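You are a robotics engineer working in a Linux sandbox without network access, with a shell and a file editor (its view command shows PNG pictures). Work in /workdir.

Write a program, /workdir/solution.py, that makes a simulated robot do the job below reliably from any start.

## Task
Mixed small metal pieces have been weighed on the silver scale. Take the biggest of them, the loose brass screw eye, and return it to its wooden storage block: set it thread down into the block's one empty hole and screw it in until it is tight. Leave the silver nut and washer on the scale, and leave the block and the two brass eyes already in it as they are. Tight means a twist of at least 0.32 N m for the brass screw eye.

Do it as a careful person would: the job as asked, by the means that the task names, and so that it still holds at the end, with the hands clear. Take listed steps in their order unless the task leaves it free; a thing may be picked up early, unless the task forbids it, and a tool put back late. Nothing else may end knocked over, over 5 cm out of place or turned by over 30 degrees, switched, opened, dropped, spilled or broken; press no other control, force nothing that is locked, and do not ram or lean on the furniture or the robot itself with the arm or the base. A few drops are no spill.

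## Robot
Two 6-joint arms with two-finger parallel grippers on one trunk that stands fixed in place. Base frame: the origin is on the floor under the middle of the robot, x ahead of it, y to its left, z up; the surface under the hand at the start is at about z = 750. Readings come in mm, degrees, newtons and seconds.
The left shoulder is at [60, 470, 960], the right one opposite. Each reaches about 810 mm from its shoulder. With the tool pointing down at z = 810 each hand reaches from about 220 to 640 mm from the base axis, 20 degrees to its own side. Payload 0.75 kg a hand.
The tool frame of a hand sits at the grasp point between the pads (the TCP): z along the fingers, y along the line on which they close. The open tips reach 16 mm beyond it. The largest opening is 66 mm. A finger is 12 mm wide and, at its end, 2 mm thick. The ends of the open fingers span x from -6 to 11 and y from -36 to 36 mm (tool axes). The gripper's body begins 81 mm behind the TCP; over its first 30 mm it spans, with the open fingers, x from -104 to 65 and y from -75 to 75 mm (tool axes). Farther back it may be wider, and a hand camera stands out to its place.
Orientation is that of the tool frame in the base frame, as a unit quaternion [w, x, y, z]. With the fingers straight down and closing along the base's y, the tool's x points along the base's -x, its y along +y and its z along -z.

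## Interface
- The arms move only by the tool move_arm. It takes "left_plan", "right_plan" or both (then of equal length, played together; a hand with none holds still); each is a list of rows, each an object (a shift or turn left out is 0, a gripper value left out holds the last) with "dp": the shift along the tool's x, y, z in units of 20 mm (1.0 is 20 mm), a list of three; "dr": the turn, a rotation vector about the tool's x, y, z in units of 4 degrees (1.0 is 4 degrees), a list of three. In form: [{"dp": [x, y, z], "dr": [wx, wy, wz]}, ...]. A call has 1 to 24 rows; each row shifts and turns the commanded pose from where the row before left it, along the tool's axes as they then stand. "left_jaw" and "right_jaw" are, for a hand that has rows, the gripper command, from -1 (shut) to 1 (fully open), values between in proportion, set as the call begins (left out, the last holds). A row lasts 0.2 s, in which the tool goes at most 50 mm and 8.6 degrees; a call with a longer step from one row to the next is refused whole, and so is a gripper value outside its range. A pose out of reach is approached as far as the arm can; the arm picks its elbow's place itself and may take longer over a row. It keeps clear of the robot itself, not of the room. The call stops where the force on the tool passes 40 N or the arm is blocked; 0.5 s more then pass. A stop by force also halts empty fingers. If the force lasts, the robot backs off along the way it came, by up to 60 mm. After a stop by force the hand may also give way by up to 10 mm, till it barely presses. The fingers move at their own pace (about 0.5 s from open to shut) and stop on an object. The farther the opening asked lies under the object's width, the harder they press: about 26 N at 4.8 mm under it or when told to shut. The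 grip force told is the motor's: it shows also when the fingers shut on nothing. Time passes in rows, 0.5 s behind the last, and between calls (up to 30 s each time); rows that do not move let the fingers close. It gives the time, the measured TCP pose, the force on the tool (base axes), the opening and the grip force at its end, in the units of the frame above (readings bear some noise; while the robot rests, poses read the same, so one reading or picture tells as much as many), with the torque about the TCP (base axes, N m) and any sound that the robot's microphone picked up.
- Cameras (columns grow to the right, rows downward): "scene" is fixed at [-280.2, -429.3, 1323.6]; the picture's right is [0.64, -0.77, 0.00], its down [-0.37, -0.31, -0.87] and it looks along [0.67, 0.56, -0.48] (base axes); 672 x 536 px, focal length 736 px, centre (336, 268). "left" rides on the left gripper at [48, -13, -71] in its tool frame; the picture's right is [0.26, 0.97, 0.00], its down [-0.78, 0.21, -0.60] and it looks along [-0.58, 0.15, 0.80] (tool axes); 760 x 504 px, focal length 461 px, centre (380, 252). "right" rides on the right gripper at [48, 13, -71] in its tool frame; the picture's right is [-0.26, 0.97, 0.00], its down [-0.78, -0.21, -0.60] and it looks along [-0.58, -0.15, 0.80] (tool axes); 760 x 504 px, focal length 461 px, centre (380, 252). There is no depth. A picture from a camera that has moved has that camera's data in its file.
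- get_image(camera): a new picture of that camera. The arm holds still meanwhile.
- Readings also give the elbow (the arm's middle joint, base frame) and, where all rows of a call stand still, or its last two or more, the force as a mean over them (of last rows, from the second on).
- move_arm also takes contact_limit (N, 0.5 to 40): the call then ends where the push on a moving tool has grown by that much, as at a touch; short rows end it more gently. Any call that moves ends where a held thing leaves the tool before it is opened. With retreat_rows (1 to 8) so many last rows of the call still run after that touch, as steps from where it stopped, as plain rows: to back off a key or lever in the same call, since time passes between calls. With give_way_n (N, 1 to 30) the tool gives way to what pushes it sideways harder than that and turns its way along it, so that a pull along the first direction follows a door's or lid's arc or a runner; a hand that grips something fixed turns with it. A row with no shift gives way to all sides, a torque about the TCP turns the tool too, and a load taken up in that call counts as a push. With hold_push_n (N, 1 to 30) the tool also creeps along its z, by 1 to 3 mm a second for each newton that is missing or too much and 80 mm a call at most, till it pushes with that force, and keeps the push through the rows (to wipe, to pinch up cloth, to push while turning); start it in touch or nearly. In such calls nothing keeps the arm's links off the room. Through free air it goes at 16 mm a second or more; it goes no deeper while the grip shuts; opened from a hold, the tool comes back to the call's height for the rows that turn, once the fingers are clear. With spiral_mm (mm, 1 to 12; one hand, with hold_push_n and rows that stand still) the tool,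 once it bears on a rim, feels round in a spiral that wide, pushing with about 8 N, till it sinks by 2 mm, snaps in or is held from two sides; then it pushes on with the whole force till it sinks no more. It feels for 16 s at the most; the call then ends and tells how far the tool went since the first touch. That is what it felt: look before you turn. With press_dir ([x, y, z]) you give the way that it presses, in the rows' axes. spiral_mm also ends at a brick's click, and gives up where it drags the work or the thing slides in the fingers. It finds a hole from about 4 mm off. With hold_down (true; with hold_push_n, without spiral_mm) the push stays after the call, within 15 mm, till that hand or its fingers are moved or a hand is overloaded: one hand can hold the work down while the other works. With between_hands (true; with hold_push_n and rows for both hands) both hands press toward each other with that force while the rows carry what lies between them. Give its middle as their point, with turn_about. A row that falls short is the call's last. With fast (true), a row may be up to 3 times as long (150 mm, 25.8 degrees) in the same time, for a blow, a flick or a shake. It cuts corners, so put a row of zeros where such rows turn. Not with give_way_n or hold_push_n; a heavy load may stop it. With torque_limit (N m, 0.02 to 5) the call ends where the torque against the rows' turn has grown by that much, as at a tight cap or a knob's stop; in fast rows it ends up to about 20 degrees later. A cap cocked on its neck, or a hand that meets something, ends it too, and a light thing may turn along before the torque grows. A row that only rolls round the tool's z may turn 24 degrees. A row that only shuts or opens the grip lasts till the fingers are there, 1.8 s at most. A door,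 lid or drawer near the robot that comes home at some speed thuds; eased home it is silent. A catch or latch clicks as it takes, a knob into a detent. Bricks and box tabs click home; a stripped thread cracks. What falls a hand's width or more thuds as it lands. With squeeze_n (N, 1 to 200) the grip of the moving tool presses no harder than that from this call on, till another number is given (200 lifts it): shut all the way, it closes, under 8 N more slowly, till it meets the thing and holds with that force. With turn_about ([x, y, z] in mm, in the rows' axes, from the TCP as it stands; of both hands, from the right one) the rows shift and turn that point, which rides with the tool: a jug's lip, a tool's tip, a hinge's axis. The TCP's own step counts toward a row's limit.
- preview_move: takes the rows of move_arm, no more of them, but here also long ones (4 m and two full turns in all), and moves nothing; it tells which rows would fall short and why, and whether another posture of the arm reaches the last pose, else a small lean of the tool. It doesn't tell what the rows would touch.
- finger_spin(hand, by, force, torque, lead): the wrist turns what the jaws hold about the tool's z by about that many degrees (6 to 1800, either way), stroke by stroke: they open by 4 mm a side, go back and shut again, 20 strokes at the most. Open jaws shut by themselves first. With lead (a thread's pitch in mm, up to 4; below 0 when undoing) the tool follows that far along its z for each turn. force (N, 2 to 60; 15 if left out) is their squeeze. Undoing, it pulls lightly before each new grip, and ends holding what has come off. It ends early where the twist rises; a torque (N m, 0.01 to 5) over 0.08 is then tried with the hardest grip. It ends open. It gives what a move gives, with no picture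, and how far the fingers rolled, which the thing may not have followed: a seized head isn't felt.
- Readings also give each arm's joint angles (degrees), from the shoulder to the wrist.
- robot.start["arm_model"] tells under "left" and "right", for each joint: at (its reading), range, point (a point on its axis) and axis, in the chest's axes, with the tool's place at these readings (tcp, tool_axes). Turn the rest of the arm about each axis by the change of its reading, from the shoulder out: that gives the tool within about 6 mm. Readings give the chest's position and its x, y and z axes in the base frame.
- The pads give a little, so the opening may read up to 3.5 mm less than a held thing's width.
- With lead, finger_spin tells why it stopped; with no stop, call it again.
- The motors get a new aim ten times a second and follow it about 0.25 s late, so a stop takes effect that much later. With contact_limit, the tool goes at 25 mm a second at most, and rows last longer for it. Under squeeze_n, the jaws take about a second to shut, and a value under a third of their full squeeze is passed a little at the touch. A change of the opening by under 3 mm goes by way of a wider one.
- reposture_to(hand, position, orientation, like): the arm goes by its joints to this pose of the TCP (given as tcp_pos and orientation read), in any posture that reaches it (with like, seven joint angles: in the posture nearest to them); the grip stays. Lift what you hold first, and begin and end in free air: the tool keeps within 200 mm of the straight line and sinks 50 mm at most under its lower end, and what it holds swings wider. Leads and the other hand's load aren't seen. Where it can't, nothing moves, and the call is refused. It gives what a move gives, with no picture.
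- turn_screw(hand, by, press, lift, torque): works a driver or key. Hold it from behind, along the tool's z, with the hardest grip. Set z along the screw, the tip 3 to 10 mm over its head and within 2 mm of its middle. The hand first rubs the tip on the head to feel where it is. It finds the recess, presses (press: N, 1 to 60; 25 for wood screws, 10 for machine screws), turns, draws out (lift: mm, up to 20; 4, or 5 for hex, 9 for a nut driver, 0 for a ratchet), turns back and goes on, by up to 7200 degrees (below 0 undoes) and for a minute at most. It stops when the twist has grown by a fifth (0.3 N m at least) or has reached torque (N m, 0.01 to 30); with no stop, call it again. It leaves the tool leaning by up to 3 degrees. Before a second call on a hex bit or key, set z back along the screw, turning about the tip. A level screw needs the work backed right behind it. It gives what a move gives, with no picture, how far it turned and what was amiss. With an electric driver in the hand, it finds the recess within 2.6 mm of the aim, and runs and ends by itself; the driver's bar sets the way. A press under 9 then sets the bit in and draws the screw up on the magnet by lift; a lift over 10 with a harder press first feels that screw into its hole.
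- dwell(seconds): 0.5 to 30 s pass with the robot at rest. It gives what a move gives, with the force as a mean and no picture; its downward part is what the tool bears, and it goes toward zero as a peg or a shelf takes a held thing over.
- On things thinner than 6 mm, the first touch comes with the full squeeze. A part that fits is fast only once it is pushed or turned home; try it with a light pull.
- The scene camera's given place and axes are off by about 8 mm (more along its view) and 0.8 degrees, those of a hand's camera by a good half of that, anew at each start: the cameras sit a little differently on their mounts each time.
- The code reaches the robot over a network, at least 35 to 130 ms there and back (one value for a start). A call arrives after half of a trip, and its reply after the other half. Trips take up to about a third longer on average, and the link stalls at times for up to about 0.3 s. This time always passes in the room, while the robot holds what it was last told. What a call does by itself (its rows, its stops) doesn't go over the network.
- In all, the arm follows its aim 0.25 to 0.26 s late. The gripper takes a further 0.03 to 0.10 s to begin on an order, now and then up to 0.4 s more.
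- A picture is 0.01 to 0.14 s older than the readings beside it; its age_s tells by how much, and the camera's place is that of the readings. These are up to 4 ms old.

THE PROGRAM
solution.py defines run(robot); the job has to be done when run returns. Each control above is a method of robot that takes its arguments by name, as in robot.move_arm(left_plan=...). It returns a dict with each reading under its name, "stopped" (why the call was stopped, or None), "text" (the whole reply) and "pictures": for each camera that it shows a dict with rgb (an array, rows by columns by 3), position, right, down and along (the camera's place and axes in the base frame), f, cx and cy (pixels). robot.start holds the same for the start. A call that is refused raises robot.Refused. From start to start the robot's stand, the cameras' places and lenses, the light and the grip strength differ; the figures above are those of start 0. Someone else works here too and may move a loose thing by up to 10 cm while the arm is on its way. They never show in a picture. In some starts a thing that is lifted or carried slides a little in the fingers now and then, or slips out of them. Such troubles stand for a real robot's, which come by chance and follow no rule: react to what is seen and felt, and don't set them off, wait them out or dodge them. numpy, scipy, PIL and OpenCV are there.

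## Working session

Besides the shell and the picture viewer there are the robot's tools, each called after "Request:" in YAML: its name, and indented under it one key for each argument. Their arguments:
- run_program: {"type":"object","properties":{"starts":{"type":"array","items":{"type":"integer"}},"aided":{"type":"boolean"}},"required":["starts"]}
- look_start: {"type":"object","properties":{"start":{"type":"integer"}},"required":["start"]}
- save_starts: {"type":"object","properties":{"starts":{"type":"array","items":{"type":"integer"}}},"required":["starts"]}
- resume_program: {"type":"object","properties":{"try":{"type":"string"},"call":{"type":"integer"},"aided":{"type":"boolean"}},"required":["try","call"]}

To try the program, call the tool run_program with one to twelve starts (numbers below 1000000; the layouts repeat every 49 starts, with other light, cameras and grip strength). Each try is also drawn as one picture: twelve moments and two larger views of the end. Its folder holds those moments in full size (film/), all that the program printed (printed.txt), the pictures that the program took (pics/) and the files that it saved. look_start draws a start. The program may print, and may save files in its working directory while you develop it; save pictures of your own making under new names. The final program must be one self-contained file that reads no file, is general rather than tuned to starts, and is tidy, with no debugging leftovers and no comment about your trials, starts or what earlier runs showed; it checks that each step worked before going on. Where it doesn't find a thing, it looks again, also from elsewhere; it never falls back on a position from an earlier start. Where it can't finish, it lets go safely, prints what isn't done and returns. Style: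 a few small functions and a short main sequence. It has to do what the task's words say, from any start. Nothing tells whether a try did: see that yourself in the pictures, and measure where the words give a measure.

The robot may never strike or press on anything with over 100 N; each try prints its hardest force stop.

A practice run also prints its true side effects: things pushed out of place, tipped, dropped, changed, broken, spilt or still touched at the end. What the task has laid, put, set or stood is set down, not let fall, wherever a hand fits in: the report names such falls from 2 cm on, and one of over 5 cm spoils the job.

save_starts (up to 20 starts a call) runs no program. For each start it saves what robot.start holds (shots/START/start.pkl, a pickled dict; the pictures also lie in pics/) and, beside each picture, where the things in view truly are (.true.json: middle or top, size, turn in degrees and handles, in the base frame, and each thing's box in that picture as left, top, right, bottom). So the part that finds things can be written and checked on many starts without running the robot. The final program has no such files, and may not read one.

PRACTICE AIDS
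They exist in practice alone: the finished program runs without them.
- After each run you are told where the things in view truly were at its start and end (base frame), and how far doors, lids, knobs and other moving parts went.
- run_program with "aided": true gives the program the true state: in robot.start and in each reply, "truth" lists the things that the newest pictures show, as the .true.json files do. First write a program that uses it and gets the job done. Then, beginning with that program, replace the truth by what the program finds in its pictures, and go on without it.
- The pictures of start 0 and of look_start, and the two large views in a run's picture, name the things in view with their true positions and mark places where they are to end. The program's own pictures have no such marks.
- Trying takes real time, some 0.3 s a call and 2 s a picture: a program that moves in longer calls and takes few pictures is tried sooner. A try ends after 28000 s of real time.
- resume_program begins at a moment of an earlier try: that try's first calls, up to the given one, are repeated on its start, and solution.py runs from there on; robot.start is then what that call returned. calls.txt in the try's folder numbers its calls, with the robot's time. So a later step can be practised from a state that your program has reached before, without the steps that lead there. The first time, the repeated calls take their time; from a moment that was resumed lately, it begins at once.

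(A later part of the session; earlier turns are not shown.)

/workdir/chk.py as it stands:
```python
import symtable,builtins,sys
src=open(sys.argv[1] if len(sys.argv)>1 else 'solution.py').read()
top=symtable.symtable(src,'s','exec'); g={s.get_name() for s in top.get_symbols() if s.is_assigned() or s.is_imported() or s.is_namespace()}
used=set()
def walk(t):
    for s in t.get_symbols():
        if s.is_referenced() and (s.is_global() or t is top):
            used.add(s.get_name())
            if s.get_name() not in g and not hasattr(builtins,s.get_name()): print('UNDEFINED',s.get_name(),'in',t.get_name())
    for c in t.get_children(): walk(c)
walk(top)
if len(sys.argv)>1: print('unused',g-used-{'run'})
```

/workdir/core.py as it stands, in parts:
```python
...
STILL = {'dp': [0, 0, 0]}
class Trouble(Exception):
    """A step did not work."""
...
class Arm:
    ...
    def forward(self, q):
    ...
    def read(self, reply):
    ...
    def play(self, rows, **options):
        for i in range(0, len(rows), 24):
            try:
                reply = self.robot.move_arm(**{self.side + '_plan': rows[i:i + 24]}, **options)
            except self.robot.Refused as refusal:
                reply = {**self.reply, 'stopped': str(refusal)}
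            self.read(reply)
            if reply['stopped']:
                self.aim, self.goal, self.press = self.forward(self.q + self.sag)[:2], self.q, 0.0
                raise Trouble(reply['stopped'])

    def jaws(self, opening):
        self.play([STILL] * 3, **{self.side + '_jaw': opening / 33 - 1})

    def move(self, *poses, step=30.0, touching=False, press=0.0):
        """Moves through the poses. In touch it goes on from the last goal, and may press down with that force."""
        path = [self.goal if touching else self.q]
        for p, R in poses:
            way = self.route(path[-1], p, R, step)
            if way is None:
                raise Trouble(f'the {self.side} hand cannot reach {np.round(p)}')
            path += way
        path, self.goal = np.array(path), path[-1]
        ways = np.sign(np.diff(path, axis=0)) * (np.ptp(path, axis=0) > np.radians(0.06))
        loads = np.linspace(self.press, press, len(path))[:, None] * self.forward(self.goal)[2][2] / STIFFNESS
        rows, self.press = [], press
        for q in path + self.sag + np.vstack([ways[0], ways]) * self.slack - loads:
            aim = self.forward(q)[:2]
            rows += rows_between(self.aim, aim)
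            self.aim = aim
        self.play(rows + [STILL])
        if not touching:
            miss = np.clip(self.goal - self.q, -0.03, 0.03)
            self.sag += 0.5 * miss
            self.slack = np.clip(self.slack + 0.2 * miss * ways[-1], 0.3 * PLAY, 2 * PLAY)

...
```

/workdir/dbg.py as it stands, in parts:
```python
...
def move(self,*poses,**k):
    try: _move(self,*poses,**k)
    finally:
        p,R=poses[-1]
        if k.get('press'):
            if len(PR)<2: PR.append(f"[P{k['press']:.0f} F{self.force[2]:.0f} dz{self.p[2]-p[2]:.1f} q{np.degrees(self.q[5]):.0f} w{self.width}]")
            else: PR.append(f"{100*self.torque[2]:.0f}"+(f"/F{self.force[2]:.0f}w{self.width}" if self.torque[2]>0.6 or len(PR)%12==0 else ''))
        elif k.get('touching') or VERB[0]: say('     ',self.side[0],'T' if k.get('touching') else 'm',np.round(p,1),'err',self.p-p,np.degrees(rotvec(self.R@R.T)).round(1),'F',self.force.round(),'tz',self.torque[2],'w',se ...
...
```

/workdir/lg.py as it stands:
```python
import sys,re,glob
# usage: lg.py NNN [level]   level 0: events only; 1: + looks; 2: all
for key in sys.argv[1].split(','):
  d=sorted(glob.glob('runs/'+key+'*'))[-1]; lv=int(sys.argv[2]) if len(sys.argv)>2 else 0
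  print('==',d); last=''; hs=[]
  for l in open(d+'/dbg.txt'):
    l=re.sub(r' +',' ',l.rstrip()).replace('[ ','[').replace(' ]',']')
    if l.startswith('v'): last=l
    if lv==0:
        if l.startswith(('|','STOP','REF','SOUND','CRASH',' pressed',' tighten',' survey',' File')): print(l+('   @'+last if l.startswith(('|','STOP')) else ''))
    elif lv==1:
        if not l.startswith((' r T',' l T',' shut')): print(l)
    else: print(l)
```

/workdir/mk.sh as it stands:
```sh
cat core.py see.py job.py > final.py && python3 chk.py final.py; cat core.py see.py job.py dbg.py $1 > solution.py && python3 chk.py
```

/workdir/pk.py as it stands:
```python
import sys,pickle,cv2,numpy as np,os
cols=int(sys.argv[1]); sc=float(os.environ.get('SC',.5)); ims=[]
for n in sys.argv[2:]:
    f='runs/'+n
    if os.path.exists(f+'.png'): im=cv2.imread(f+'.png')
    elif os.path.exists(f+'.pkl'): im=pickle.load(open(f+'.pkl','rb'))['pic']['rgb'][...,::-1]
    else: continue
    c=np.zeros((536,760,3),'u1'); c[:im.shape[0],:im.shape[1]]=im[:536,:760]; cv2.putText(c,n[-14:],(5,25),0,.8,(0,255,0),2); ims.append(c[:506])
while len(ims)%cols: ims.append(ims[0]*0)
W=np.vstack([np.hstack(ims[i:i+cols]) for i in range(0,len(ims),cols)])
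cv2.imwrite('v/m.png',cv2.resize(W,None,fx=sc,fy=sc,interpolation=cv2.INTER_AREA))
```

```bash
cd /workdir && python3 lg.py 030_start15 2 | sed -n '/^v118 /,$p' | cut -c1-150 | head -16; tail -32 runs/030_start15/calls.txt | cut -c1-200 | head -20
```

```text
v118 r [240. -94. 899.] w 66.0 m 0.22 B[310,-130,772]y-90.0t0 E[200,-75,753]y-49.0t90
 search_eye ([[214.7 -103.1 754.9] z[-51 86 2] x[-86 -51 -1]], 0.91)
>> pick
v119 r [224. -118. 860.] w 66.0 m 0.22 B[310,-130,772]y-90.0t0 E[200,-75,753]y-49.0t90
 search_eye ([[218.3 -104.2 750.7] z[-50 87 1] x[-87 -50 1]], 0.97)
v120 r [221. -121. 825.] w 65.8 m 0.22 B[310,-130,772]y-90.0t0 E[200,-75,753]y-49.0t90
 search_eye ([[218.2 -103.8 751.3] z[-50 87 1] x[-87 -50 0]], 0.92)
v121 r [205. -127. 850.] w 66.0 m 0.22 B[310,-130,772]y-90.0t0 E[200,-75,753]y-49.0t90
 search_eye ([[219.4 -105. 751.4] z[-50 86 1] x[-86 -50 0]], 0.97)
 r T [200.5 -72.6 762.6] err [-14.3 -35.2 89.] [-6.9 2.9 0.4] F [2. 2. 6.] tz 0.04 w 19.8 q6 -51
 pressed [P2 F-9 dz90.1 q-51 w19.8]
 shut r 0.0 [184.8 -109.5 942.2] [2.5 6.1 -5.5]
| Attempt 7 broke off: the fingers missed the eye.
>> regroup
| Attempt 8 broke off: the right hand cannot reach [197. -62. 1142.].
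>> regroup
340 738.4 s get_image
341 743.5 s move_arm
342 744.7 s move_arm
343 744.9 s get_image
344 747.5 s move_arm
345 748.6 s move_arm
346 749.6 s move_arm
347 750.6 s move_arm
348 750.7 s get_image
349 752.9 s move_arm
350 754.1 s move_arm
351 755.5 s move_arm
352 757.2 s move_arm
353 757.3 s get_image
354 759.7 s move_arm
355 761.8 s move_arm
356 763.6 s move_arm
357 765.3 s move_arm
358 766.9 s move_arm
359 767.7 s move_arm
```

```bash
cd /workdir && SC=.5 python3 pk.py 2 030_start14/v13 030_start14/v20 030_start15/v119 030_start15/v121
```

```text
(no output)
```

View /workdir/v/m.png

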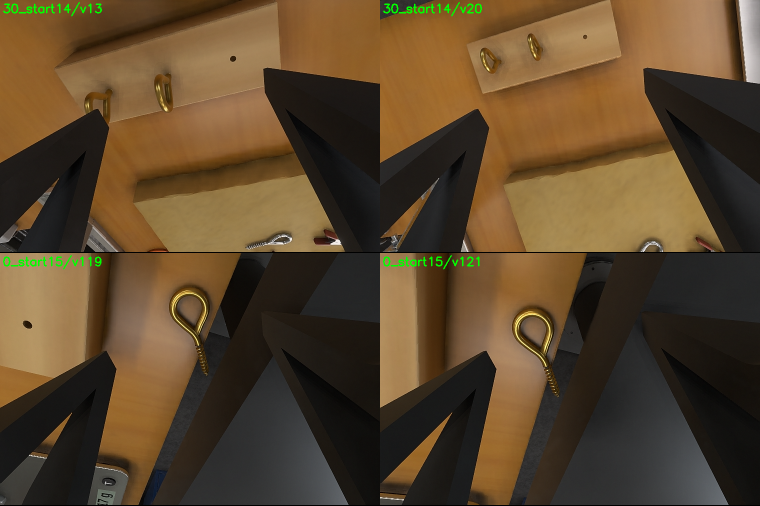

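```bash
cd /workdir && python3 - <<'E'
s=open('core.py').read()
def rep(a,b):
    global s
    assert s.count(a)==1,(a,s.count(a)); s=s.replace(a,b)
rep("""            if reply['stopped']:
                self.aim, self.goal, self.press = self.forward(self.q + self.sag)[:2], self.q, 0.0
                raise Trouble(reply['stopped'])
""","""            if reply['stopped']:
                self.halt(reply['stopped'])

    def halt(self, reason):
        self.aim, self.goal, self.press = self.forward(self.q + self.sag)[:2], self.q, 0.0
        raise Trouble(reason)
""")
rep("""        self.play(rows + [STILL])
""","""        self.play(rows + [STILL])
        if np.linalg.norm(self.p - p) > 40:
            self.halt(f'the {self.side} hand fell short of {np.round(p)}')
""")
open('core.py','w').write(s)
s=open('dbg.py').read()
s=s.replace("if k.get('press'):","if k.get('press',0)>5:")
open('dbg.py','w').write(s)
E
sh mk.sh
```

```text
unused set()
```

Request:
run_program:
  starts: [16,17,18,19,20,21,22,23,24,25]
  aided: true

```text
start 16: the program ran to its end; ended at 588 s after 324 calls; force stops 0; side effects: none; picture: runs/031_start16/film.png
truly, at the start (base frame, mm): test block middle [310.0, -230.0, 772.0], turned -90.0 degrees; brass screw eye middle [310.0, -290.0, 804.0], turned -90.0 degrees; brass screw eye middle [330.0, 91.0, 771.0], turned -95.0 degrees; brass screw eye middle [310.0, -230.0, 804.0], turned -90.0 degrees; parts scale middle [330.0, 110.0, 759.0], turned -90.0 degrees; parts scale tare button middle [244.0, 55.0, 769.0], slid to -0.0 (shut 0.0, open 2.0); nut middle [390.0, 150.0, 772.0], turned -90.0 degrees; washer middle [290.0, 165.0, 769.0], turned -90.0 degrees; spring clamp middle [647.0, -60.0, 796.0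], turned 60.0 degrees; clamp lever middle [662.0, -67.0, 796.0], turned to -0.0 degrees (shut 0.0, open 27.0); screw eye middle [646.0, -167.0, 793.0], turned -75.0 degrees; clamp tray middle [512.0, 310.0, 766.0], turned -90.0 degrees; foam pad middle [685.0, -92.0, 770.0]; screw eye middle [725.0, -57.0, 793.0], turned -109.0 degrees
truly, at the end (base frame, mm): test block middle [303.0, -227.0, 772.0], turned -93.0 degrees; brass screw eye middle [300.0, -287.0, 804.0], turned -93.0 degrees; brass screw eye middle [303.0, -227.0, 804.0], turned -93.0 degrees; brass screw eye middle [307.0, -167.0, 804.0], turned 23.0 degrees; washer middle [290.0, 165.0, 769.0], turned -90.0 degrees; nut middle [390.0, 150.0, 772.0], turned -90.0 degrees; parts scale middle [330.0, 110.0, 759.0], turned -90.0 degrees; clamp tray middle [512.0, 310.0, 766.0], turned -90.0 degrees; parts scale tare button middle [244.0, 55.0, 769.0], slid to -0.0 (shut 0.0, open 2.0); eye tray middle [512.0, 465.0, 766.0], turned -90.0 degrees; screw eye middle [646.0, -167.0, 793.0], turned -75.0 degrees; spring clamp middle [647.0, -60.0, 796.0], turned 60.0 degrees; clamp lever middle [709.0, -182.0, 796.0], turned to -0.0 degrees (shut 0.0, open 27.0); spring clamp middle [708.0, -166.0, 796.0], turned 1.0 degrees; clamp lever middle [662.0, -67.0, 796.0], turned to -0.0 degrees (shut 0.0, open 27.0)
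truly, parts that move: parts scale tare button slides from 0 (shut) to 2 (open) mm: -0 at the start, -0 to -0 on the way, -0 at the end; clamp lever turns from 0 (shut) to 27 (open) degrees: -0 at the start, -0 to -0 on the way, -0 at the end; clamp lever turns from 0 (shut) to 27 (open) degrees: -0 at the start, -0 to -0 on the way, -0 at the end; clamp lever turns from 0 (shut) to 27 (open) degrees: -0 at the start, -0 to -0 on the way, -0 at the end

start 17: the program ran to its end; ended at 187 s after 135 calls; force stops 0; side effects: block eye is still touched; picture: runs/031_start17/film.png
truly, at the start (base frame, mm): test block middle [310.0, -180.0, 772.0], turned -90.0 degrees; brass screw eye middle [310.0, -240.0, 804.0], turned -90.0 degrees; brass screw eye middle [310.0, -180.0, 804.0], turned -90.0 degrees; parts scale tare button middle [244.0, 105.0, 769.0], slid to -0.0 (shut 0.0, open 2.0); brass screw eye middle [330.0, 141.0, 771.0], turned -95.0 degrees; parts scale middle [330.0, 160.0, 759.0], turned -90.0 degrees; washer middle [290.0, 215.0, 769.0], turned -90.0 degrees; nut middle [390.0, 200.0, 772.0], turned -90.0 degrees; screw eye middle [646.0, -116.0, 793.0], turned -74.0 degrees
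truly, at the end (base frame, mm): test block middle [310.0, -180.0, 772.0], turned -90.0 degrees; brass screw eye middle [310.0, -3.0, 758.0], turned -92.0 degrees; parts scale tare button middle [244.0, 105.0, 769.0], slid to -0.0 (shut 0.0, open 2.0); parts scale middle [330.0, 160.0, 759.0], turned -90.0 degrees; washer middle [290.0, 215.0, 769.0], turned -90.0 degrees; nut middle [390.0, 200.0, 772.0], turned -90.0 degrees; brass screw eye middle [310.0, -240.0, 804.0], turned -90.0 degrees; clamp tray middle [512.0, 360.0, 766.0], turned -90.0 degrees; spring clamp middle [647.0, -9.0, 796.0], turned 60.0 degrees; eye tray middle [512.0, 515.0, 766.0], turned -90.0 degrees; screw eye middle [646.0, -116.0, 793.0], turned -74.0 degrees; clamp lever middle [662.0, -17.0, 796.0], turned to -0.0 degrees (shut 0.0, open 27.0); foam pad middle [685.0, -42.0, 770.0]; spring clamp middle [708.0, -116.0, 796.0], turned 1.0 degrees; clamp lever middle [709.0, -132.0, 796.0], turned to -0.0 degrees (shut 0.0, open 27.0); screw eye middle [725.0, -6.0, 793.0], turned -109.0 degrees
truly, parts that move: parts scale tare button slides from 0 (shut) to 2 (open) mm: -0 at the start, -0 to -0 on the way, -0 at the end; clamp lever turns from 0 (shut) to 27 (open) degrees: -0 at the start, -0 to -0 on the way, -0 at the end; clamp lever turns from 0 (shut) to 27 (open) degrees: -0 at the start, -0 to -0 on the way, -0 at the end; clamp lever turns from 0 (shut) to 27 (open) degrees: -0 at the start, -0 to -0 on the way, -0 at the end

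start 18: the program ran to its end; ended at 584 s after 317 calls; force stops 0; side effects: none; picture: runs/031_start18/film.png
truly, at the start (base frame, mm): test block middle [310.0, -130.0, 772.0], turned -90.0 degrees; brass screw eye middle [310.0, -190.0, 804.0], turned -90.0 degrees; brass screw eye middle [310.0, -130.0, 804.0], turned -90.0 degrees; brass screw eye middle [330.0, 191.0, 771.0], turned -95.0 degrees; parts scale tare button middle [244.0, 155.0, 769.0], slid to -0.0 (shut 0.0, open 2.0); parts scale middle [330.0, 210.0, 759.0], turned -90.0 degrees; nut middle [390.0, 250.0, 772.0], turned -90.0 degrees; washer middle [290.0, 265.0, 769.0], turned -90.0 degrees; spring clamp middle [647.0, 41.0, 796.0], turned 60.0 degrees; clamp lever middle [662.0, 33.0, 796.0], turned to -0.0 degrees (shut 0.0, open 27.0); clamp tray middle [512.0, 410.0, 766.0], turned -90.0 degrees; screw eye middle [646.0, -66.0, 793.0], turned -74.0 degrees
truly, at the end (base frame, mm): test block middle [306.0, -130.0, 772.0], turned -92.0 degrees; brass screw eye middle [304.0, -190.0, 804.0], turned -92.0 degrees; washer middle [290.0, 265.0, 769.0], turned -90.0 degrees; nut middle [390.0, 250.0, 772.0], turned -90.0 degrees; parts scale middle [330.0, 210.0, 759.0], turned -90.0 degrees; brass screw eye middle [306.0, -130.0, 804.0], turned -92.0 degrees; parts scale tare button middle [244.0, 155.0, 769.0], slid to -0.0 (shut 0.0, open 2.0); brass screw eye middle [309.0, -70.0, 804.0], turned 22.0 degrees; clamp tray middle [512.0, 410.0, 766.0], turned -90.0 degrees; capture button middle [525.0, -570.0, 784.0], slid to -0.0 (shut 0.0, open 2.0); eye tray middle [512.0, 565.0, 766.0], turned -90.0 degrees; screw eye middle [646.0, -66.0, 793.0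], turned -74.0 degrees; spring clamp middle [647.0, 41.0, 796.0], turned 60.0 degrees
truly, parts that move: parts scale tare button slides from 0 (shut) to 2 (open) mm: -0 at the start, -0 to -0 on the way, -0 at the end; clamp lever turns from 0 (shut) to 27 (open) degrees: -0 at the start, -0 to -0 on the way, -0 at the end; clamp lever turns from 0 (shut) to 27 (open) degrees: -0 at the start, -0 to -0 on the way, -0 at the end; clamp lever turns from 0 (shut) to 27 (open) degrees: -0 at the start, -0 to -0 on the way, -0 at the end; capture button slides from 0 (shut) to 2 (open) mm: -0 at the start, -0 to -0 on the way, -0 at the end

start 19: the program ran to its end; ended at 562 s after 293 calls; force stops 0; side effects: none; picture: runs/031_start19/film.png
truly, at the start (base frame, mm): test block middle [310.0, -230.0, 772.0], turned -90.0 degrees; parts scale tare button middle [244.0, 55.0, 769.0], slid to -0.0 (shut 0.0, open 2.0); brass screw eye middle [330.0, 91.0, 771.0], turned -95.0 degrees; parts scale middle [330.0, 110.0, 759.0], turned -90.0 degrees; washer middle [290.0, 165.0, 769.0], turned -90.0 degrees; nut middle [390.0, 150.0, 772.0], turned -90.0 degrees; brass screw eye middle [310.0, -230.0, 804.0], turned -90.0 degrees; brass screw eye middle [310.0, -290.0, 804.0], turned -90.0 degrees; spring clamp middle [647.0, -59.0, 796.0], turned 60.0 degrees; clamp lever middle [662.0, -67.0, 796.0], turned to -0.0 degrees (shut 0.0, open 27.0); screw eye middle [646.0, -166.0, 793.0], turned -74.0 degrees; clamp tray middle [512.0, 310.0, 766.0], turned -90.0 degrees
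truly, at the end (base frame, mm): test block middle [307.0, -230.0, 772.0], turned -93.0 degrees; brass screw eye middle [303.0, -289.0, 804.0], turned -93.0 degrees; brass screw eye middle [307.0, -230.0, 804.0], turned -93.0 degrees; brass screw eye middle [310.0, -170.0, 804.0], turned 23.0 degrees; washer middle [290.0, 165.0, 769.0], turned -90.0 degrees; nut middle [390.0, 150.0, 772.0], turned -90.0 degrees; parts scale middle [330.0, 110.0, 759.0], turned -90.0 degrees; parts scale tare button middle [244.0, 55.0, 769.0], slid to -0.0 (shut 0.0, open 2.0); screw eye middle [646.0, -166.0, 793.0], turned -74.0 degrees; clamp lever middle [709.0, -182.0, 796.0], turned to -0.0 degrees (shut 0.0, open 27.0); spring clamp middle [708.0, -166.0, 796.0], turned 1.0 degrees
truly, parts that move: parts scale tare button slides from 0 (shut) to 2 (open) mm: -0 at the start, -0 to -0 on the way, -0 at the end; clamp lever turns from 0 (shut) to 27 (open) degrees: -0 at the start, -0 to -0 on the way, -0 at the end; clamp lever turns from 0 (shut) to 27 (open) degrees: -0 at the start, -0 to -0 on the way, -0 at the end; clamp lever turns from 0 (shut) to 27 (open) degrees: -0 at the start, -0 to -0 on the way, -0 at the end

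start 20: the program ran to its end; ended at 575 s after 307 calls; force stops 0; side effects: none; picture: runs/031_start20/film.png
truly, at the start (base frame, mm): test block middle [310.0, -180.0, 772.0], turned -90.0 degrees; brass screw eye middle [330.0, 141.0, 771.0], turned -95.0 degrees; parts scale tare button middle [244.0, 105.0, 769.0], slid to -0.0 (shut 0.0, open 2.0); brass screw eye middle [310.0, -180.0, 804.0], turned -90.0 degrees; parts scale middle [330.0, 160.0, 759.0], turned -90.0 degrees; brass screw eye middle [310.0, -240.0, 804.0], turned -90.0 degrees; nut middle [390.0, 200.0, 772.0], turned -90.0 degrees; washer middle [290.0, 215.0, 769.0], turned -90.0 degrees; spring clamp middle [647.0, -9.0, 796.0], turned 60.0 degrees; clamp lever middle [662.0, -17.0, 796.0], turned to -0.0 degrees (shut 0.0, open 27.0); screw eye middle [646.0, -116.0, 793.0], turned -74.0 degrees; foam pad middle [685.0, -42.0, 770.0]; screw eye middle [725.0, -6.0, 793.0], turned -109.0 degrees; spring clamp middle [708.0, -116.0, 796.0], turned 1.0 degrees
truly, at the end (base frame, mm): test block middle [304.0, -180.0, 772.0], turned -94.0 degrees; brass screw eye middle [300.0, -240.0, 804.0], turned -94.0 degrees; brass screw eye middle [304.0, -180.0, 804.0], turned -94.0 degrees; washer middle [290.0, 215.0, 769.0], turned -90.0 degrees; nut middle [390.0, 200.0, 772.0], turned -90.0 degrees; brass screw eye middle [308.0, -120.0, 804.0], turned 26.0 degrees; parts scale middle [330.0, 160.0, 759.0], turned -90.0 degrees; clamp tray middle [512.0, 360.0, 766.0], turned -90.0 degrees; parts scale tare button middle [244.0, 105.0, 769.0], slid to -0.0 (shut 0.0, open 2.0); eye tray middle [512.0, 515.0, 766.0], turned -90.0 degrees; screw eye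 middle [646.0, -116.0, 793.0], turned -74.0 degrees; capture button middle [525.0, -620.0, 784.0], slid to -0.0 (shut 0.0, open 2.0)
truly, parts that move: parts scale tare button slides from 0 (shut) to 2 (open) mm: -0 at the start, -0 to -0 on the way, -0 at the end; clamp lever turns from 0 (shut) to 27 (open) degrees: -0 at the start, -0 to -0 on the way, -0 at the end; clamp lever turns from 0 (shut) to 27 (open) degrees: -0 at the start, -0 to -0 on the way, -0 at the end; clamp lever turns from 0 (shut) to 27 (open) degrees: -0 at the start, -0 to -0 on the way, -0 at the end; capture button slides from 0 (shut) to 2 (open) mm: -0 at the start, -0 to -0 on the way, -0 at the end

start 21: the program ran to its end; ended at 564 s after 312 calls; force stops 0; side effects: none; picture: runs/031_start21/film.png
truly, at the start (base frame, mm): test block middle [310.0, -130.0, 772.0], turned -90.0 degrees; brass screw eye middle [310.0, -130.0, 804.0], turned -90.0 degrees; brass screw eye middle [310.0, -190.0, 804.0], turned -90.0 degrees; brass screw eye middle [330.0, 191.0, 771.0], turned -95.0 degrees; parts scale middle [330.0, 210.0, 759.0], turned -90.0 degrees; nut middle [390.0, 250.0, 772.0], turned -90.0 degrees; washer middle [290.0, 265.0, 769.0], turned -90.0 degrees; spring clamp middle [647.0, 41.0, 796.0], turned 60.0 degrees; clamp lever middle [662.0, 33.0, 796.0], turned to -0.0 degrees (shut 0.0, open 27.0); screw eye middle [646.0, -66.0, 793.0], turned -74.0 degrees; foam pad middle [685.0, 8.0, 770.0]
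truly, at the end (base frame, mm): test block middle [299.0, -125.0, 772.0], turned -98.0 degrees; brass screw eye middle [290.0, -184.0, 804.0], turned -98.0 degrees; washer middle [290.0, 265.0, 769.0], turned -90.0 degrees; nut middle [390.0, 250.0, 772.0], turned -90.0 degrees; parts scale middle [330.0, 210.0, 759.0], turned -90.0 degrees; brass screw eye middle [299.0, -125.0, 804.0], turned -98.0 degrees; parts scale tare button middle [244.0, 155.0, 769.0], slid to -0.0 (shut 0.0, open 2.0); brass screw eye middle [307.0, -65.0, 804.0], turned 16.0 degrees; clamp tray middle [512.0, 410.0, 766.0], turned -90.0 degrees; capture button middle [525.0, -570.0, 784.0], slid to -0.0 (shut 0.0, open 2.0); eye tray middle [512.0, 565.0, 766.0], turned -90.0 degrees; screw eye middle [646.0, -66.0, 793.0], turned -74.0 degrees; spring clamp middle [647.0, 41.0, 796.0], turned 60.0 degrees
truly, parts that move: clamp lever turns from 0 (shut) to 27 (open) degrees: -0 at the start, -0 to -0 on the way, -0 at the end; clamp lever turns from 0 (shut) to 27 (open) degrees: -0 at the start, -0 to -0 on the way, -0 at the end; clamp lever turns from 0 (shut) to 27 (open) degrees: -0 at the start, -0 to -0 on the way, -0 at the end; parts scale tare button slides from 0 (shut) to 2 (open) mm: -0 at the start, -0 to -0 on the way, -0 at the end; capture button slides from 0 (shut) to 2 (open) mm: -0 at the start, -0 to -0 on the way, -0 at the end

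start 22: the program ran to its end; ended at 599 s after 331 calls; force stops 0; side effects: none; picture: runs/031_start22/film.png
truly, at the start (base frame, mm): test block middle [310.0, -230.0, 772.0], turned -90.0 degrees; parts scale tare button middle [244.0, 55.0, 769.0], slid to -0.0 (shut 0.0, open 2.0); brass screw eye middle [330.0, 91.0, 771.0], turned -95.0 degrees; parts scale middle [330.0, 110.0, 759.0], turned -90.0 degrees; washer middle [290.0, 165.0, 769.0], turned -90.0 degrees; nut middle [390.0, 150.0, 772.0], turned -90.0 degrees; brass screw eye middle [310.0, -290.0, 804.0], turned -90.0 degrees; brass screw eye middle [310.0, -230.0, 804.0], turned -90.0 degrees; capture button middle [525.0, -670.0, 784.0], slid to -0.0 (shut 0.0, open 2.0); spring clamp middle [647.0, -60.0, 796.0], turned 60.0 degrees; clamp lever middle [662.0, -67.0, 796.0], turned to -0.0 degrees (shut 0.0, open 27.0)
truly, at the end (base frame, mm): test block middle [298.0, -227.0, 772.0], turned -99.0 degrees; brass screw eye middle [289.0, -286.0, 804.0], turned -99.0 degrees; brass screw eye middle [298.0, -227.0, 804.0], turned -99.0 degrees; brass screw eye middle [308.0, -167.0, 804.0], turned -7.0 degrees; washer middle [290.0, 165.0, 769.0], turned -90.0 degrees; nut middle [390.0, 150.0, 772.0], turned -90.0 degrees; parts scale middle [330.0, 110.0, 759.0], turned -90.0 degrees; clamp tray middle [512.0, 310.0, 766.0], turned -90.0 degrees; parts scale tare button middle [244.0, 55.0, 769.0], slid to -0.0 (shut 0.0, open 2.0); screw eye middle [646.0, -167.0, 793.0], turned -75.0 degrees; clamp lever middle [709.0, -182.0, 796.0], turned to -0.0 degrees (shut 0.0, open 27.0); spring clamp middle [708.0, -166.0, 796.0], turned 1.0 degrees
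truly, parts that move: parts scale tare button slides from 0 (shut) to 2 (open) mm: -0 at the start, -0 to -0 on the way, -0 at the end; capture button slides from 0 (shut) to 2 (open) mm: -0 at the start, -0 to -0 on the way, -0 at the end; clamp lever turns from 0 (shut) to 27 (open) degrees: -0 at the start, -0 to -0 on the way, -0 at the end; clamp lever turns from 0 (shut) to 27 (open) degrees: -0 at the start, -0 to -0 on the way, -0 at the end; clamp lever turns from 0 (shut) to 27 (open) degrees: -0 at the start, -0 to -0 on the way, -0 at the end

start 23: the program ran to its end; ended at 619 s after 347 calls; force stops 0; side effects: none; picture: runs/031_start23/film.png
truly, at the start (base frame, mm): test block middle [310.0, -180.0, 772.0], turned -90.0 degrees; brass screw eye middle [330.0, 141.0, 771.0], turned -95.0 degrees; brass screw eye middle [310.0, -240.0, 804.0], turned -90.0 degrees; parts scale tare button middle [244.0, 105.0, 769.0], slid to -0.0 (shut 0.0, open 2.0); parts scale middle [330.0, 160.0, 759.0], turned -90.0 degrees; brass screw eye middle [310.0, -180.0, 804.0], turned -90.0 degrees; nut middle [390.0, 200.0, 772.0], turned -90.0 degrees; washer middle [290.0, 215.0, 769.0], turned -90.0 degrees; spring clamp middle [647.0, -10.0, 796.0], turned 60.0 degrees; clamp lever middle [662.0, -17.0, 796.0], turned to -0.0 degrees (shut 0.0, open 27.0); screw eye middle [646.0, -117.0, 793.0], turned -75.0 degrees; foam pad middle [685.0, -42.0, 770.0]; clamp tray middle [512.0, 360.0, 766.0], turned -90.0 degrees; capture button middle [525.0, -620.0, 784.0], slid to -0.0 (shut 0.0, open 2.0); screw eye middle [725.0, -7.0, 793.0], turned -109.0 degrees; clamp lever middle [709.0, -132.0, 796.0], turned to -0.0 degrees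 (shut 0.0, open 27.0)
truly, at the end (base frame, mm): test block middle [303.0, -176.0, 772.0], turned -97.0 degrees; brass screw eye middle [295.0, -236.0, 804.0], turned -97.0 degrees; brass screw eye middle [303.0, -176.0, 804.0], turned -97.0 degrees; washer middle [290.0, 215.0, 769.0], turned -90.0 degrees; nut middle [390.0, 200.0, 772.0], turned -90.0 degrees; brass screw eye middle [310.0, -117.0, 804.0], turned -18.0 degrees; parts scale middle [330.0, 160.0, 759.0], turned -90.0 degrees; clamp tray middle [512.0, 360.0, 766.0], turned -90.0 degrees; parts scale tare button middle [244.0, 105.0, 769.0], slid to -0.0 (shut 0.0, open 2.0); eye tray middle [512.0, 515.0, 766.0], turned -90.0 degrees; screw eye middle [646.0, -117.0, 793.0], turned -75.0 degrees; clamp lever middle [709.0, -132.0, 796.0], turned to -0.0 degrees (shut 0.0, open 27.0)
truly, parts that move: parts scale tare button slides from 0 (shut) to 2 (open) mm: -0 at the start, -0 to -0 on the way, -0 at the end; clamp lever turns from 0 (shut) to 27 (open) degrees: -0 at the start, -0 to -0 on the way, -0 at the end; capture button slides from 0 (shut) to 2 (open) mm: -0 at the start, -0 to -0 on the way, -0 at the end; clamp lever turns from 0 (shut) to 27 (open) degrees: -0 at the start, -0 to -0 on the way, -0 at the end; clamp lever turns from 0 (shut) to 27 (open) degrees: -0 at the start, -0 to -0 on the way, -0 at the end

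start 24: the program ran to its end; ended at 581 s after 313 calls; force stops 0; side effects: none; picture: runs/031_start24/film.png
truly, at the start (base frame, mm): test block middle [310.0, -130.0, 772.0], turned -90.0 degrees; brass screw eye middle [330.0, 191.0, 771.0], turned -95.0 degrees; parts scale tare button middle [244.0, 155.0, 769.0], slid to -0.0 (shut 0.0, open 2.0); parts scale middle [330.0, 210.0, 759.0], turned -90.0 degrees; nut middle [390.0, 250.0, 772.0], turned -90.0 degrees; washer middle [290.0, 265.0, 769.0], turned -90.0 degrees; brass screw eye middle [310.0, -190.0, 804.0], turned -90.0 degrees; brass screw eye middle [310.0, -130.0, 804.0], turned -90.0 degrees; spring clamp middle [647.0, 40.0, 796.0], turned 60.0 degrees; clamp lever middle [662.0, 33.0, 796.0], turned to -0.0 degrees (shut 0.0, open 27.0); clamp tray middle [512.0, 410.0, 766.0], turned -90.0 degrees; screw eye middle [646.0, -67.0, 793.0], turned -75.0 degrees; foam pad middle [685.0, 8.0, 770.0]
truly, at the end (base frame, mm): test block middle [297.0, -134.0, 772.0], turned -99.0 degrees; brass screw eye middle [288.0, -193.0, 804.0], turned -99.0 degrees; washer middle [290.0, 265.0, 769.0], turned -90.0 degrees; nut middle [390.0, 250.0, 772.0], turned -90.0 degrees; brass screw eye middle [297.0, -134.0, 804.0], turned -99.0 degrees; parts scale middle [330.0, 210.0, 759.0], turned -90.0 degrees; parts scale tare button middle [244.0, 155.0, 769.0], slid to -0.0 (shut 0.0, open 2.0); brass screw eye middle [306.0, -74.0, 804.0], turned 16.0 degrees; capture button middle [525.0, -570.0, 784.0], slid to -0.0 (shut 0.0, open 2.0)
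truly, parts that move: parts scale tare button slides from 0 (shut) to 2 (open) mm: -0 at the start, -0 to -0 on the way, -0 at the end; clamp lever turns from 0 (shut) to 27 (open) degrees: -0 at the start, -0 to -0 on the way, -0 at the end; clamp lever turns from 0 (shut) to 27 (open) degrees: -0 at the start, -0 to -0 on the way, -0 at the end; clamp lever turns from 0 (shut) to 27 (open) degrees: -0 at the start, -0 to -0 on the way, -0 at the end; capture button slides from 0 (shut) to 2 (open) mm: -0 at the start, -0 to -0 on the way, -0 at the end

start 25: the program ran to its end; ended at 571 s after 323 calls; force stops 0; side effects: none; picture: runs/031_start25/film.png
truly, at the start (base frame, mm): test block middle [310.0, -230.0, 772.0], turned -90.0 degrees; brass screw eye middle [330.0, 91.0, 771.0], turned -95.0 degrees; parts scale tare button middle [244.0, 55.0, 769.0], slid to -0.0 (shut 0.0, open 2.0); parts scale middle [330.0, 110.0, 759.0], turned -90.0 degrees; washer middle [290.0, 165.0, 769.0], turned -90.0 degrees; nut middle [390.0, 150.0, 772.0], turned -90.0 degrees; brass screw eye middle [310.0, -290.0, 804.0], turned -90.0 degrees; brass screw eye middle [310.0, -230.0, 804.0], turned -90.0 degrees; capture button middle [525.0, -670.0, 784.0], slid to -0.0 (shut 0.0, open 2.0); spring clamp middle [647.0, -60.0, 796.0], turned 60.0 degrees; clamp lever middle [662.0, -67.0, 796.0], turned to -0.0 degrees (shut 0.0, open 27.0)
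truly, at the end (base frame, mm): test block middle [301.0, -233.0, 772.0], turned -101.0 degrees; brass screw eye middle [290.0, -292.0, 804.0], turned -101.0 degrees; brass screw eye middle [301.0, -233.0, 804.0], turned -101.0 degrees; brass screw eye middle [313.0, -174.0, 804.0], turned 13.0 degrees; washer middle [290.0, 165.0, 769.0], turned -90.0 degrees; nut middle [390.0, 150.0, 772.0], turned -90.0 degrees; clamp tray middle [512.0, 310.0, 766.0], turned -90.0 degrees; parts scale middle [330.0, 110.0, 759.0], turned -90.0 degrees; eye tray middle [512.0, 465.0, 766.0], turned -90.0 degrees; parts scale tare button middle [244.0, 55.0, 769.0], slid to -0.0 (shut 0.0, open 2.0); screw eye middle [646.0, -167.0, 793.0], turned -75.0 degrees; spring clamp middle [647.0, -60.0, 796.0], turned 60.0 degrees; clamp lever middle [709.0, -182.0, 796.0], turned to -0.0 degrees (shut 0.0, open 27.0); spring clamp middle [708.0, -166.0, 796.0], turned 1.0 degrees; clamp lever middle [662.0, -67.0, 796.0], turned to -0.0 degrees (shut 0.0, open 27.0)
truly, parts that move: parts scale tare button slides from 0 (shut) to 2 (open) mm: -0 at the start, -0 to -0 on the way, -0 at the end; capture button slides from 0 (shut) to 2 (open) mm: -0 at the start, -0 to -0 on the way, -0 at the end; clamp lever turns from 0 (shut) to 27 (open) degrees: -0 at the start, -0 to -0 on the way, -0 at the end; clamp lever turns from 0 (shut) to 27 (open) degrees: -0 at the start, -0 to -0 on the way, -0 at the end; clamp lever turns from 0 (shut) to 27 (open) degrees: -0 at the start, -0 to -0 on the way, -0 at the end
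```

```bash
cd /workdir; python3 lg.py $(ls runs | grep ^031 | paste -sd,) | grep -v -E "survey|tighten|screwed in" | sed -E 's/(pressed \[[^]]*\] \[P[0-9]+ F[0-9]+)[^]]*\]( [^ ]+){6}( [^ ]+ [^ ]+ [^ ]+).*(( [^ ]+){11})$/\1]\3 ..\4/; s/\[P14[^]]*\]//; s/w[0-9.]+//g' | cut -c1-200
```

```text
== runs/031_start16
 pressed  [P22 F26] 9 14 18 .. 21 14 22 21 17 34 44/F20 52 60 71/F21 77/F22
== runs/031_start17
| Attempt 1 broke off: the block is not where it was seen.   @v12 r [292. -114. 876.] w 5.2 m 0.28 B[310,-180,772]y-90.0t0 E[296,-126,849]y18.0t2
| Attempt 2 broke off: the block is not where it was seen.   @v15 r [290. -115. 877.] w 5.2 m 0.28 B[310,-180,772]y-90.0t0 E[295,-127,850]y18.0t1
| Attempt 3 broke off: the block is not where it was seen.   @v18 r [290. -115. 876.] w 5.2 m 0.28 B[310,-180,772]y-90.0t0 E[295,-127,849]y18.0t1
| Attempt 4 broke off: the right hand fell short of [252. 5. 811.].   @v18 r [290. -115. 876.] w 5.2 m 0.28 B[310,-180,772]y-90.0t0 E[295,-127,849]y18.0t1
| Attempt 5 broke off: the right hand fell short of [247. 2. 817.].   @v18 r [290. -115. 876.] w 5.2 m 0.28 B[310,-180,772]y-90.0t0 E[295,-127,849]y18.0t1
| Attempt 6 broke off: the right hand fell short of [247. 2. 817.].   @v18 r [290. -115. 876.] w 5.2 m 0.28 B[310,-180,772]y-90.0t0 E[295,-127,849]y18.0t1
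| Attempt 7 broke off: the right hand fell short of [246. 2. 818.].   @v18 r [290. -115. 876.] w 5.2 m 0.28 B[310,-180,772]y-90.0t0 E[295,-127,849]y18.0t1
| Attempt 8 broke off: the right hand fell short of [246. 2. 819.].   @v18 r [290. -115. 876.] w 5.2 m 0.28 B[310,-180,772]y-90.0t0 E[295,-127,849]y18.0t1
| Attempt 9 broke off: the right hand fell short of [246. 2. 819.].   @v18 r [290. -115. 876.] w 5.2 m 0.28 B[310,-180,772]y-90.0t0 E[295,-127,849]y18.0t1
| Attempt 10 broke off: the right hand fell short of [246. 2. 820.].   @v18 r [290. -115. 876.] w 5.2 m 0.28 B[310,-180,772]y-90.0t0 E[295,-127,849]y18.0t1
| Attempt 11 broke off: the right hand fell short of [246. 2. 820.].   @v18 r [290. -115. 876.] w 5.2 m 0.28 B[310,-180,772]y-90.0t0 E[295,-127,849]y18.0t1
| Attempt 12 broke off: the right hand fell short of [245. 3. 821.].   @v18 r [290. -115. 876.] w 5.2 m 0.28 B[310,-180,772]y-90.0t0 E[295,-127,849]y18.0t1
| Not done: the eye is not screwed tight into the block.   @v18 r [290. -115. 876.] w 5.2 m 0.28 B[310,-180,772]y-90.0t0 E[295,-127,849]y18.0t1
| Not done: the hands are not clear, since the right hand fell short of [245. 3. 822.].   @v18 r [290. -115. 876.] w 5.2 m 0.28 B[310,-180,772]y-90.0t0 E[295,-127,849]y18.0t1
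== runs/031_start18
 pressed  [P28 F31] 33 31 27 .. 15 28 20 34 29 46/F22 61/F22 51 77/F27 81/F23 87/F27
== runs/031_start19
 pressed  [P27 F29] 26 16 14 .. 28 26 30 28 26 34 40/F20 51 75/F24 79/F26 90/F24
== runs/031_start20
 pressed  [P24 F33] 25 41 26 .. 31 33 28 30 34 34 48/F21 60 68/F21 88/F24 87/F26
== runs/031_start21
 pressed  [P27 F30] 27 31 34 .. 40 37 39 48/F26 62/F22 71/F25 81/F28 77/F26 85/F25 83/F27 84/F26
== runs/031_start22
 pressed  [P26 F28] 14 20 27 .. 36 35 38 40 43 41 41 39 40 40/F22 36
 pressed  [P28 F32 dz1.3 q-52 ] 29 43 55 68/F25 53 67/F25 66/F28 77/F26 85/F27 86/F28
== runs/031_start23
 pressed  [P23 F31] 21 33 28 .. 27 30 31 30 28 27 30 32 27 36/F17 28
 pressed  [P25 F30 dz1.5 q-50 ] 15 18 19 20 33 45 63/F21 64/F22 77/F23 73/F22 78/F23 79/F23
== runs/031_start24
 pressed  [P25 F35] 37 29 24 .. 31 33 33 31 31 33 32 35 37 48/F21 56
 pressed  [P24 F28 dz2.0 q-47 ] 49 63/F21 71/F23 81/F24 93/F24
== runs/031_start25
 pressed  [P24 F33] 43 43 43 .. 44 35 44 34 26 31 31 34 26 35/F18 50
 pressed  [P23 F31 dz1.5 q-60 ] 48 61/F20 70/F19 77/F20 78/F21 83/F21 84/F21 103/F23
```

```bash
cd /workdir && python3 lg.py 031_start17 2 | sed -n '/^v10 /,/^v13 /p;/put_down/,/Attempt 4/p' | cut -c1-130 | awk 'NR<14||NR%2==0' | head -24; SC=.5 python3 pk.py 2 031_start17/v11 031_start17/v12; for d in runs/031*; do grep -A1 search_held_eye $d/dbg.txt | grep fit_block | sed -E 's/.*\(([0-9]+, [0-9]+, [0-9]+)\)\)/\1;/' | paste -sd' '; done
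```

```text
v10 r [264. -140. 937.] w 5.2 m 0.28 B[310,-180,772]y-90.0t0 E[268,-153,915]y-89.0t9
 search_block ([[301.6 -94.7 796.2] z[0 0 100] x[-7 -100 0]], 0.88)
 fit_block ([[300.2 -95.3 799.] z[0 -10 100] x[-2 -100 -10]], (111, 128, 24))
>> start_thread
v11 r [289. -101. 898.] w 5.2 m 0.28 B[310,-180,772]y-90.0t0 E[298,-117,874]y17.0t8
 search_held_eye ([[290.6 -102.5 902.3] z[0 -15 -99] x[26 -96 14]], 0.64)
 fit_block ([[301.6 -109.5 797.1] z[0 0 100] x[-4 -100 0]], (38, 0, 24))
v12 r [292. -114. 876.] w 5.2 m 0.28 B[310,-180,772]y-90.0t0 E[296,-126,849]y18.0t2
 search_held_eye ([[293. -116.5 879.2] z[0 0 -100] x[26 -96 0]], 0.61)
 fit_block ([[307.2 -111.1 799.9] z[0 0 100] x[-5 -100 0]], (28, 0, 24))
| Attempt 1 broke off: the block is not where it was seen.
>> regroup
v13 r [265. -138. 937.] w 5.2 m 0.28 B[310,-180,772]y-90.0t0 E[269,-151,915]y-88.0t9
>> put_down
 r T [321.8 5.9 838.] err [1.5 -0.7 0.2] [-0.2 -0.2 -0.1] F [3. 4. 5.] tz -0.26 w 5.2 q6 101
 r T [314.9 5.9 826.] err [1.9 -0.7 0.2] [-0.2 -0.2 -0.1] F [2. 5. 4.] tz -0.25 w 5.2 q6 103
 r T [308. 5.9 814.] err [1.9 -0.5 -0.7] [-0.2 -0.1 -0.1] F [2. 4. 5.] tz -0.26 w 5.2 q6 105
 r T [301.1 5.9 802.] err [2.8 -0.6 0.6] [-0.2 -0.2 -0.1] F [1. 5. 6.] tz -0.27 w 5.2 q6 107
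 r T [294.3 5.9 790.] err [3.3 1.3 7.6] [0.2 -0.8 0.2] F [-1. 4. 12.] tz -0.37 w 5.3 q6 110
 r T [287.4 5.9 778.] err [1.9 1.8 4.] [0.1 -0.4 0.4] F [0. 5. 7.] tz -0.24 w 5.3 q6 112
 r T [280.5 5.9 766.] err [5. 1.2 5.9] [0.2 -0.6 0.3] F [1. 3. 10.] tz -0.19 w 5.4 q6 114
48, 0, 24; 39, 0, 24;
38, 0, 24; 28, 0, 24; 39, 0, 24; 29, 0, 24; 40, 0, 24; 28, 0, 24;
37, 0, 23; 53, 0, 21; 37, 0, 24;
40, 0, 23; 44, 0, 16;
40, 0, 24; 35, 0, 24;
49, 0, 24; 42, 0, 24;
50, 0, 23; 58, 0, 21; 55, 0, 16;
55, 0, 24; 50, 0, 24; 49, 0, 24; 50, 0, 24; 49, 0, 24; 49, 0, 24;
40, 0, 24; 37, 0, 24;
52, 0, 0; 50, 0, 24; 50, 0, 24;
```

View /workdir/v/m.png

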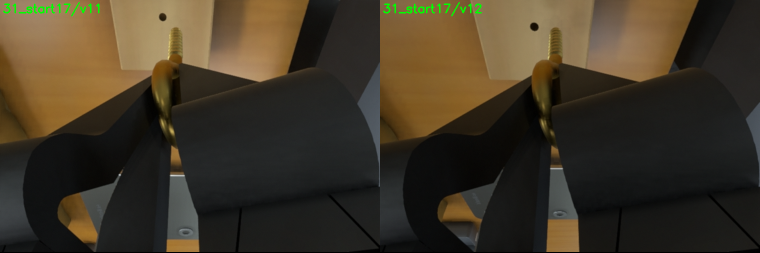

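```bash
cd /workdir && python3 lg.py 031_start23 2 | sed -n '/start_thread$/,/ inspect/p' | sed -E 's/ m 0\.[0-9]+ B[^ ]*//; s/search_//; s/ z\[0 0 100\]//' | cut -c1-125 | head -36; for d in runs/031*; do grep -E "search_held_eye" $d/dbg.txt | sed -E 's/.*, ([0-9.]+)\)$/\1/' | paste -sd' '; done | paste -sd'|'
```

```text
>> start_thread
v11 r [295. -110. 897.] w 4.9 E[298,-115,872]y13.0t16
 held_eye ([[294.9 -107.6 895.7] z[6 -27 -96] x[25 -93 28]], 0.50)
 fit_block ([[308. -118.5 793.1] x[1 -100 0]], (55, 0, 24))
v12 r [301. -130. 876.] w 4.9 E[300,-128,850]y14.0t0
 held_eye ([[300.5 -132.6 877.3] z[0 6 -100] x[26 -96 -5]], 0.59)
 fit_block ([[310.4 -118.4 794.4] x[1 -100 0]], (50, 0, 24))
v13 r [303. -126. 874.] w 4.9 E[302,-125,848]y14.0t3
 held_eye ([[302.5 -123.3 872.8] z[0 -5 -100] x[26 -96 4]], 0.50)
 fit_block ([[310.1 -118.5 794.1] x[1 -100 0]], (49, 0, 24))
v14 r [303. -130. 878.] w 4.9 E[302,-128,852]y14.0t0
 held_eye ([[302.3 -132.6 878.2] z[1 7 -100] x[25 -97 -6]], 0.61)
 fit_block ([[310.2 -118.5 794.2] x[1 -100 0]], (50, 0, 24))
v15 r [302. -125. 877.] w 4.9 E[302,-125,851]y14.0t4
 held_eye ([[301.4 -124.9 878.9] z[1 -7 -100] x[26 -96 7]], 0.49)
 fit_block ([[309.9 -118.4 794.2] x[1 -100 0]], (49, 0, 24))
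v16 r [302. -128. 875.] w 4.9 E[301,-125,849]y14.0t1
 held_eye ([[301.9 -130.2 876.4] z[-1 5 -100] x[25 -97 -5]], 0.60)
 fit_block ([[310.6 -118.6 794.5] x[1 -100 0]], (49, 0, 24))
 r T [311.8 -122.5 868.1] err [0.7 0.1 1.8] [0.1 -0.2 0.1] F [-8. -8. 3.] tz 0.1 w 4.9 q6 -69
 r T [311.3 -122.3 866.4] err [-0.7 0.1 -0.4] [-0.1 -0.1 0.3] F [2. 2. 6.] tz 0.09 w 4.9 q6 -69
 r T [311.9 -120.8 864.6] err [0.5 1. 0.8] [-0.2 -0.2 -0.3] F [-8. -11. 1.] tz -0.02 w 4.9 q6 -68
 r T [311.2 -120.6 862.9] err [1.2 0.7 1.2] [0.3 -0.2 -0.4] F [3. 2. 9.] tz 0.02 w 4.9 q6 -69
 r T [310.5 -119.9 861.1] err [1.8 0. 3.] [0.3 -0.1 -0.5] F [3. 0. 10.] tz 0.04 w 4.9 q6 -68
 r T [309. -119.6 860.8] err [-0.9 1. 1.] [0.1 -0.3 -0.1] F [-6. -12. 1.] tz 0.07 w 4.9 q6 56
 r T [309. -119.6 863.2] err [-1.1 0.4 -1.] [-0.1 -0.2 -0.2] F [-1. -2. -11.] tz 0.09 w 4.9 q6 56
v17 r [308. -119. 862.] w 4.9 E[312,-119,838]y-76.0t0
 fit_block ([[310.7 -118.6 793.5] x[0 -100 0]], (62, 138, 4))
 r T [312. -114.6 869.2] err [-1.1 -0.7 -4.8] [-0.3 0.2 -0.5] F [-8. -13. -3.] tz 0.05 w 4.9 q6 56
v18 r [311. -115. 864.] w 4.9 E[315,-115,840]y-77.0t1
 fit_block ([[313. -114.1 795.7] z[1 -1 100] x[-2 -100 0]], (62, 137, 6))
 r T [309. -119.6 863.2] err [-1.6 -0.3 -1.5] [-0.2 -0.1 0.1] F [9. 14. -5.] tz -0.12 w 4.9 q6 56
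 r T [309.7 -117. 862.4] err [-1.5 0.5 -2.3] [-0.1 0.2 0.3] F [-5. -6. 3.] tz 0.04 w 4.9 q6 139
v19 r [299. -123. 884.] w 45.9 E[311,-120,837]y-165.0t0
 fit_block ([[309. -118.8 793.1] x[1 -100 0]], (100, 278, 12))
 ring ([[310. -118.9 859.9] z[-1 -1 -100] x[-27 96 0]], 1.00)
0.54 0.55|0.64 0.61 0.61 0.61 0.60 0.61|0.69 0.64 0.64|0.63 0.63|0.60 0.62|0.55 0.55|0.56 0.50 0.51|0.50 0.59 0.50 0.61 0.49 0.60|0.52 0.54|0.58 0.62 0.59
```

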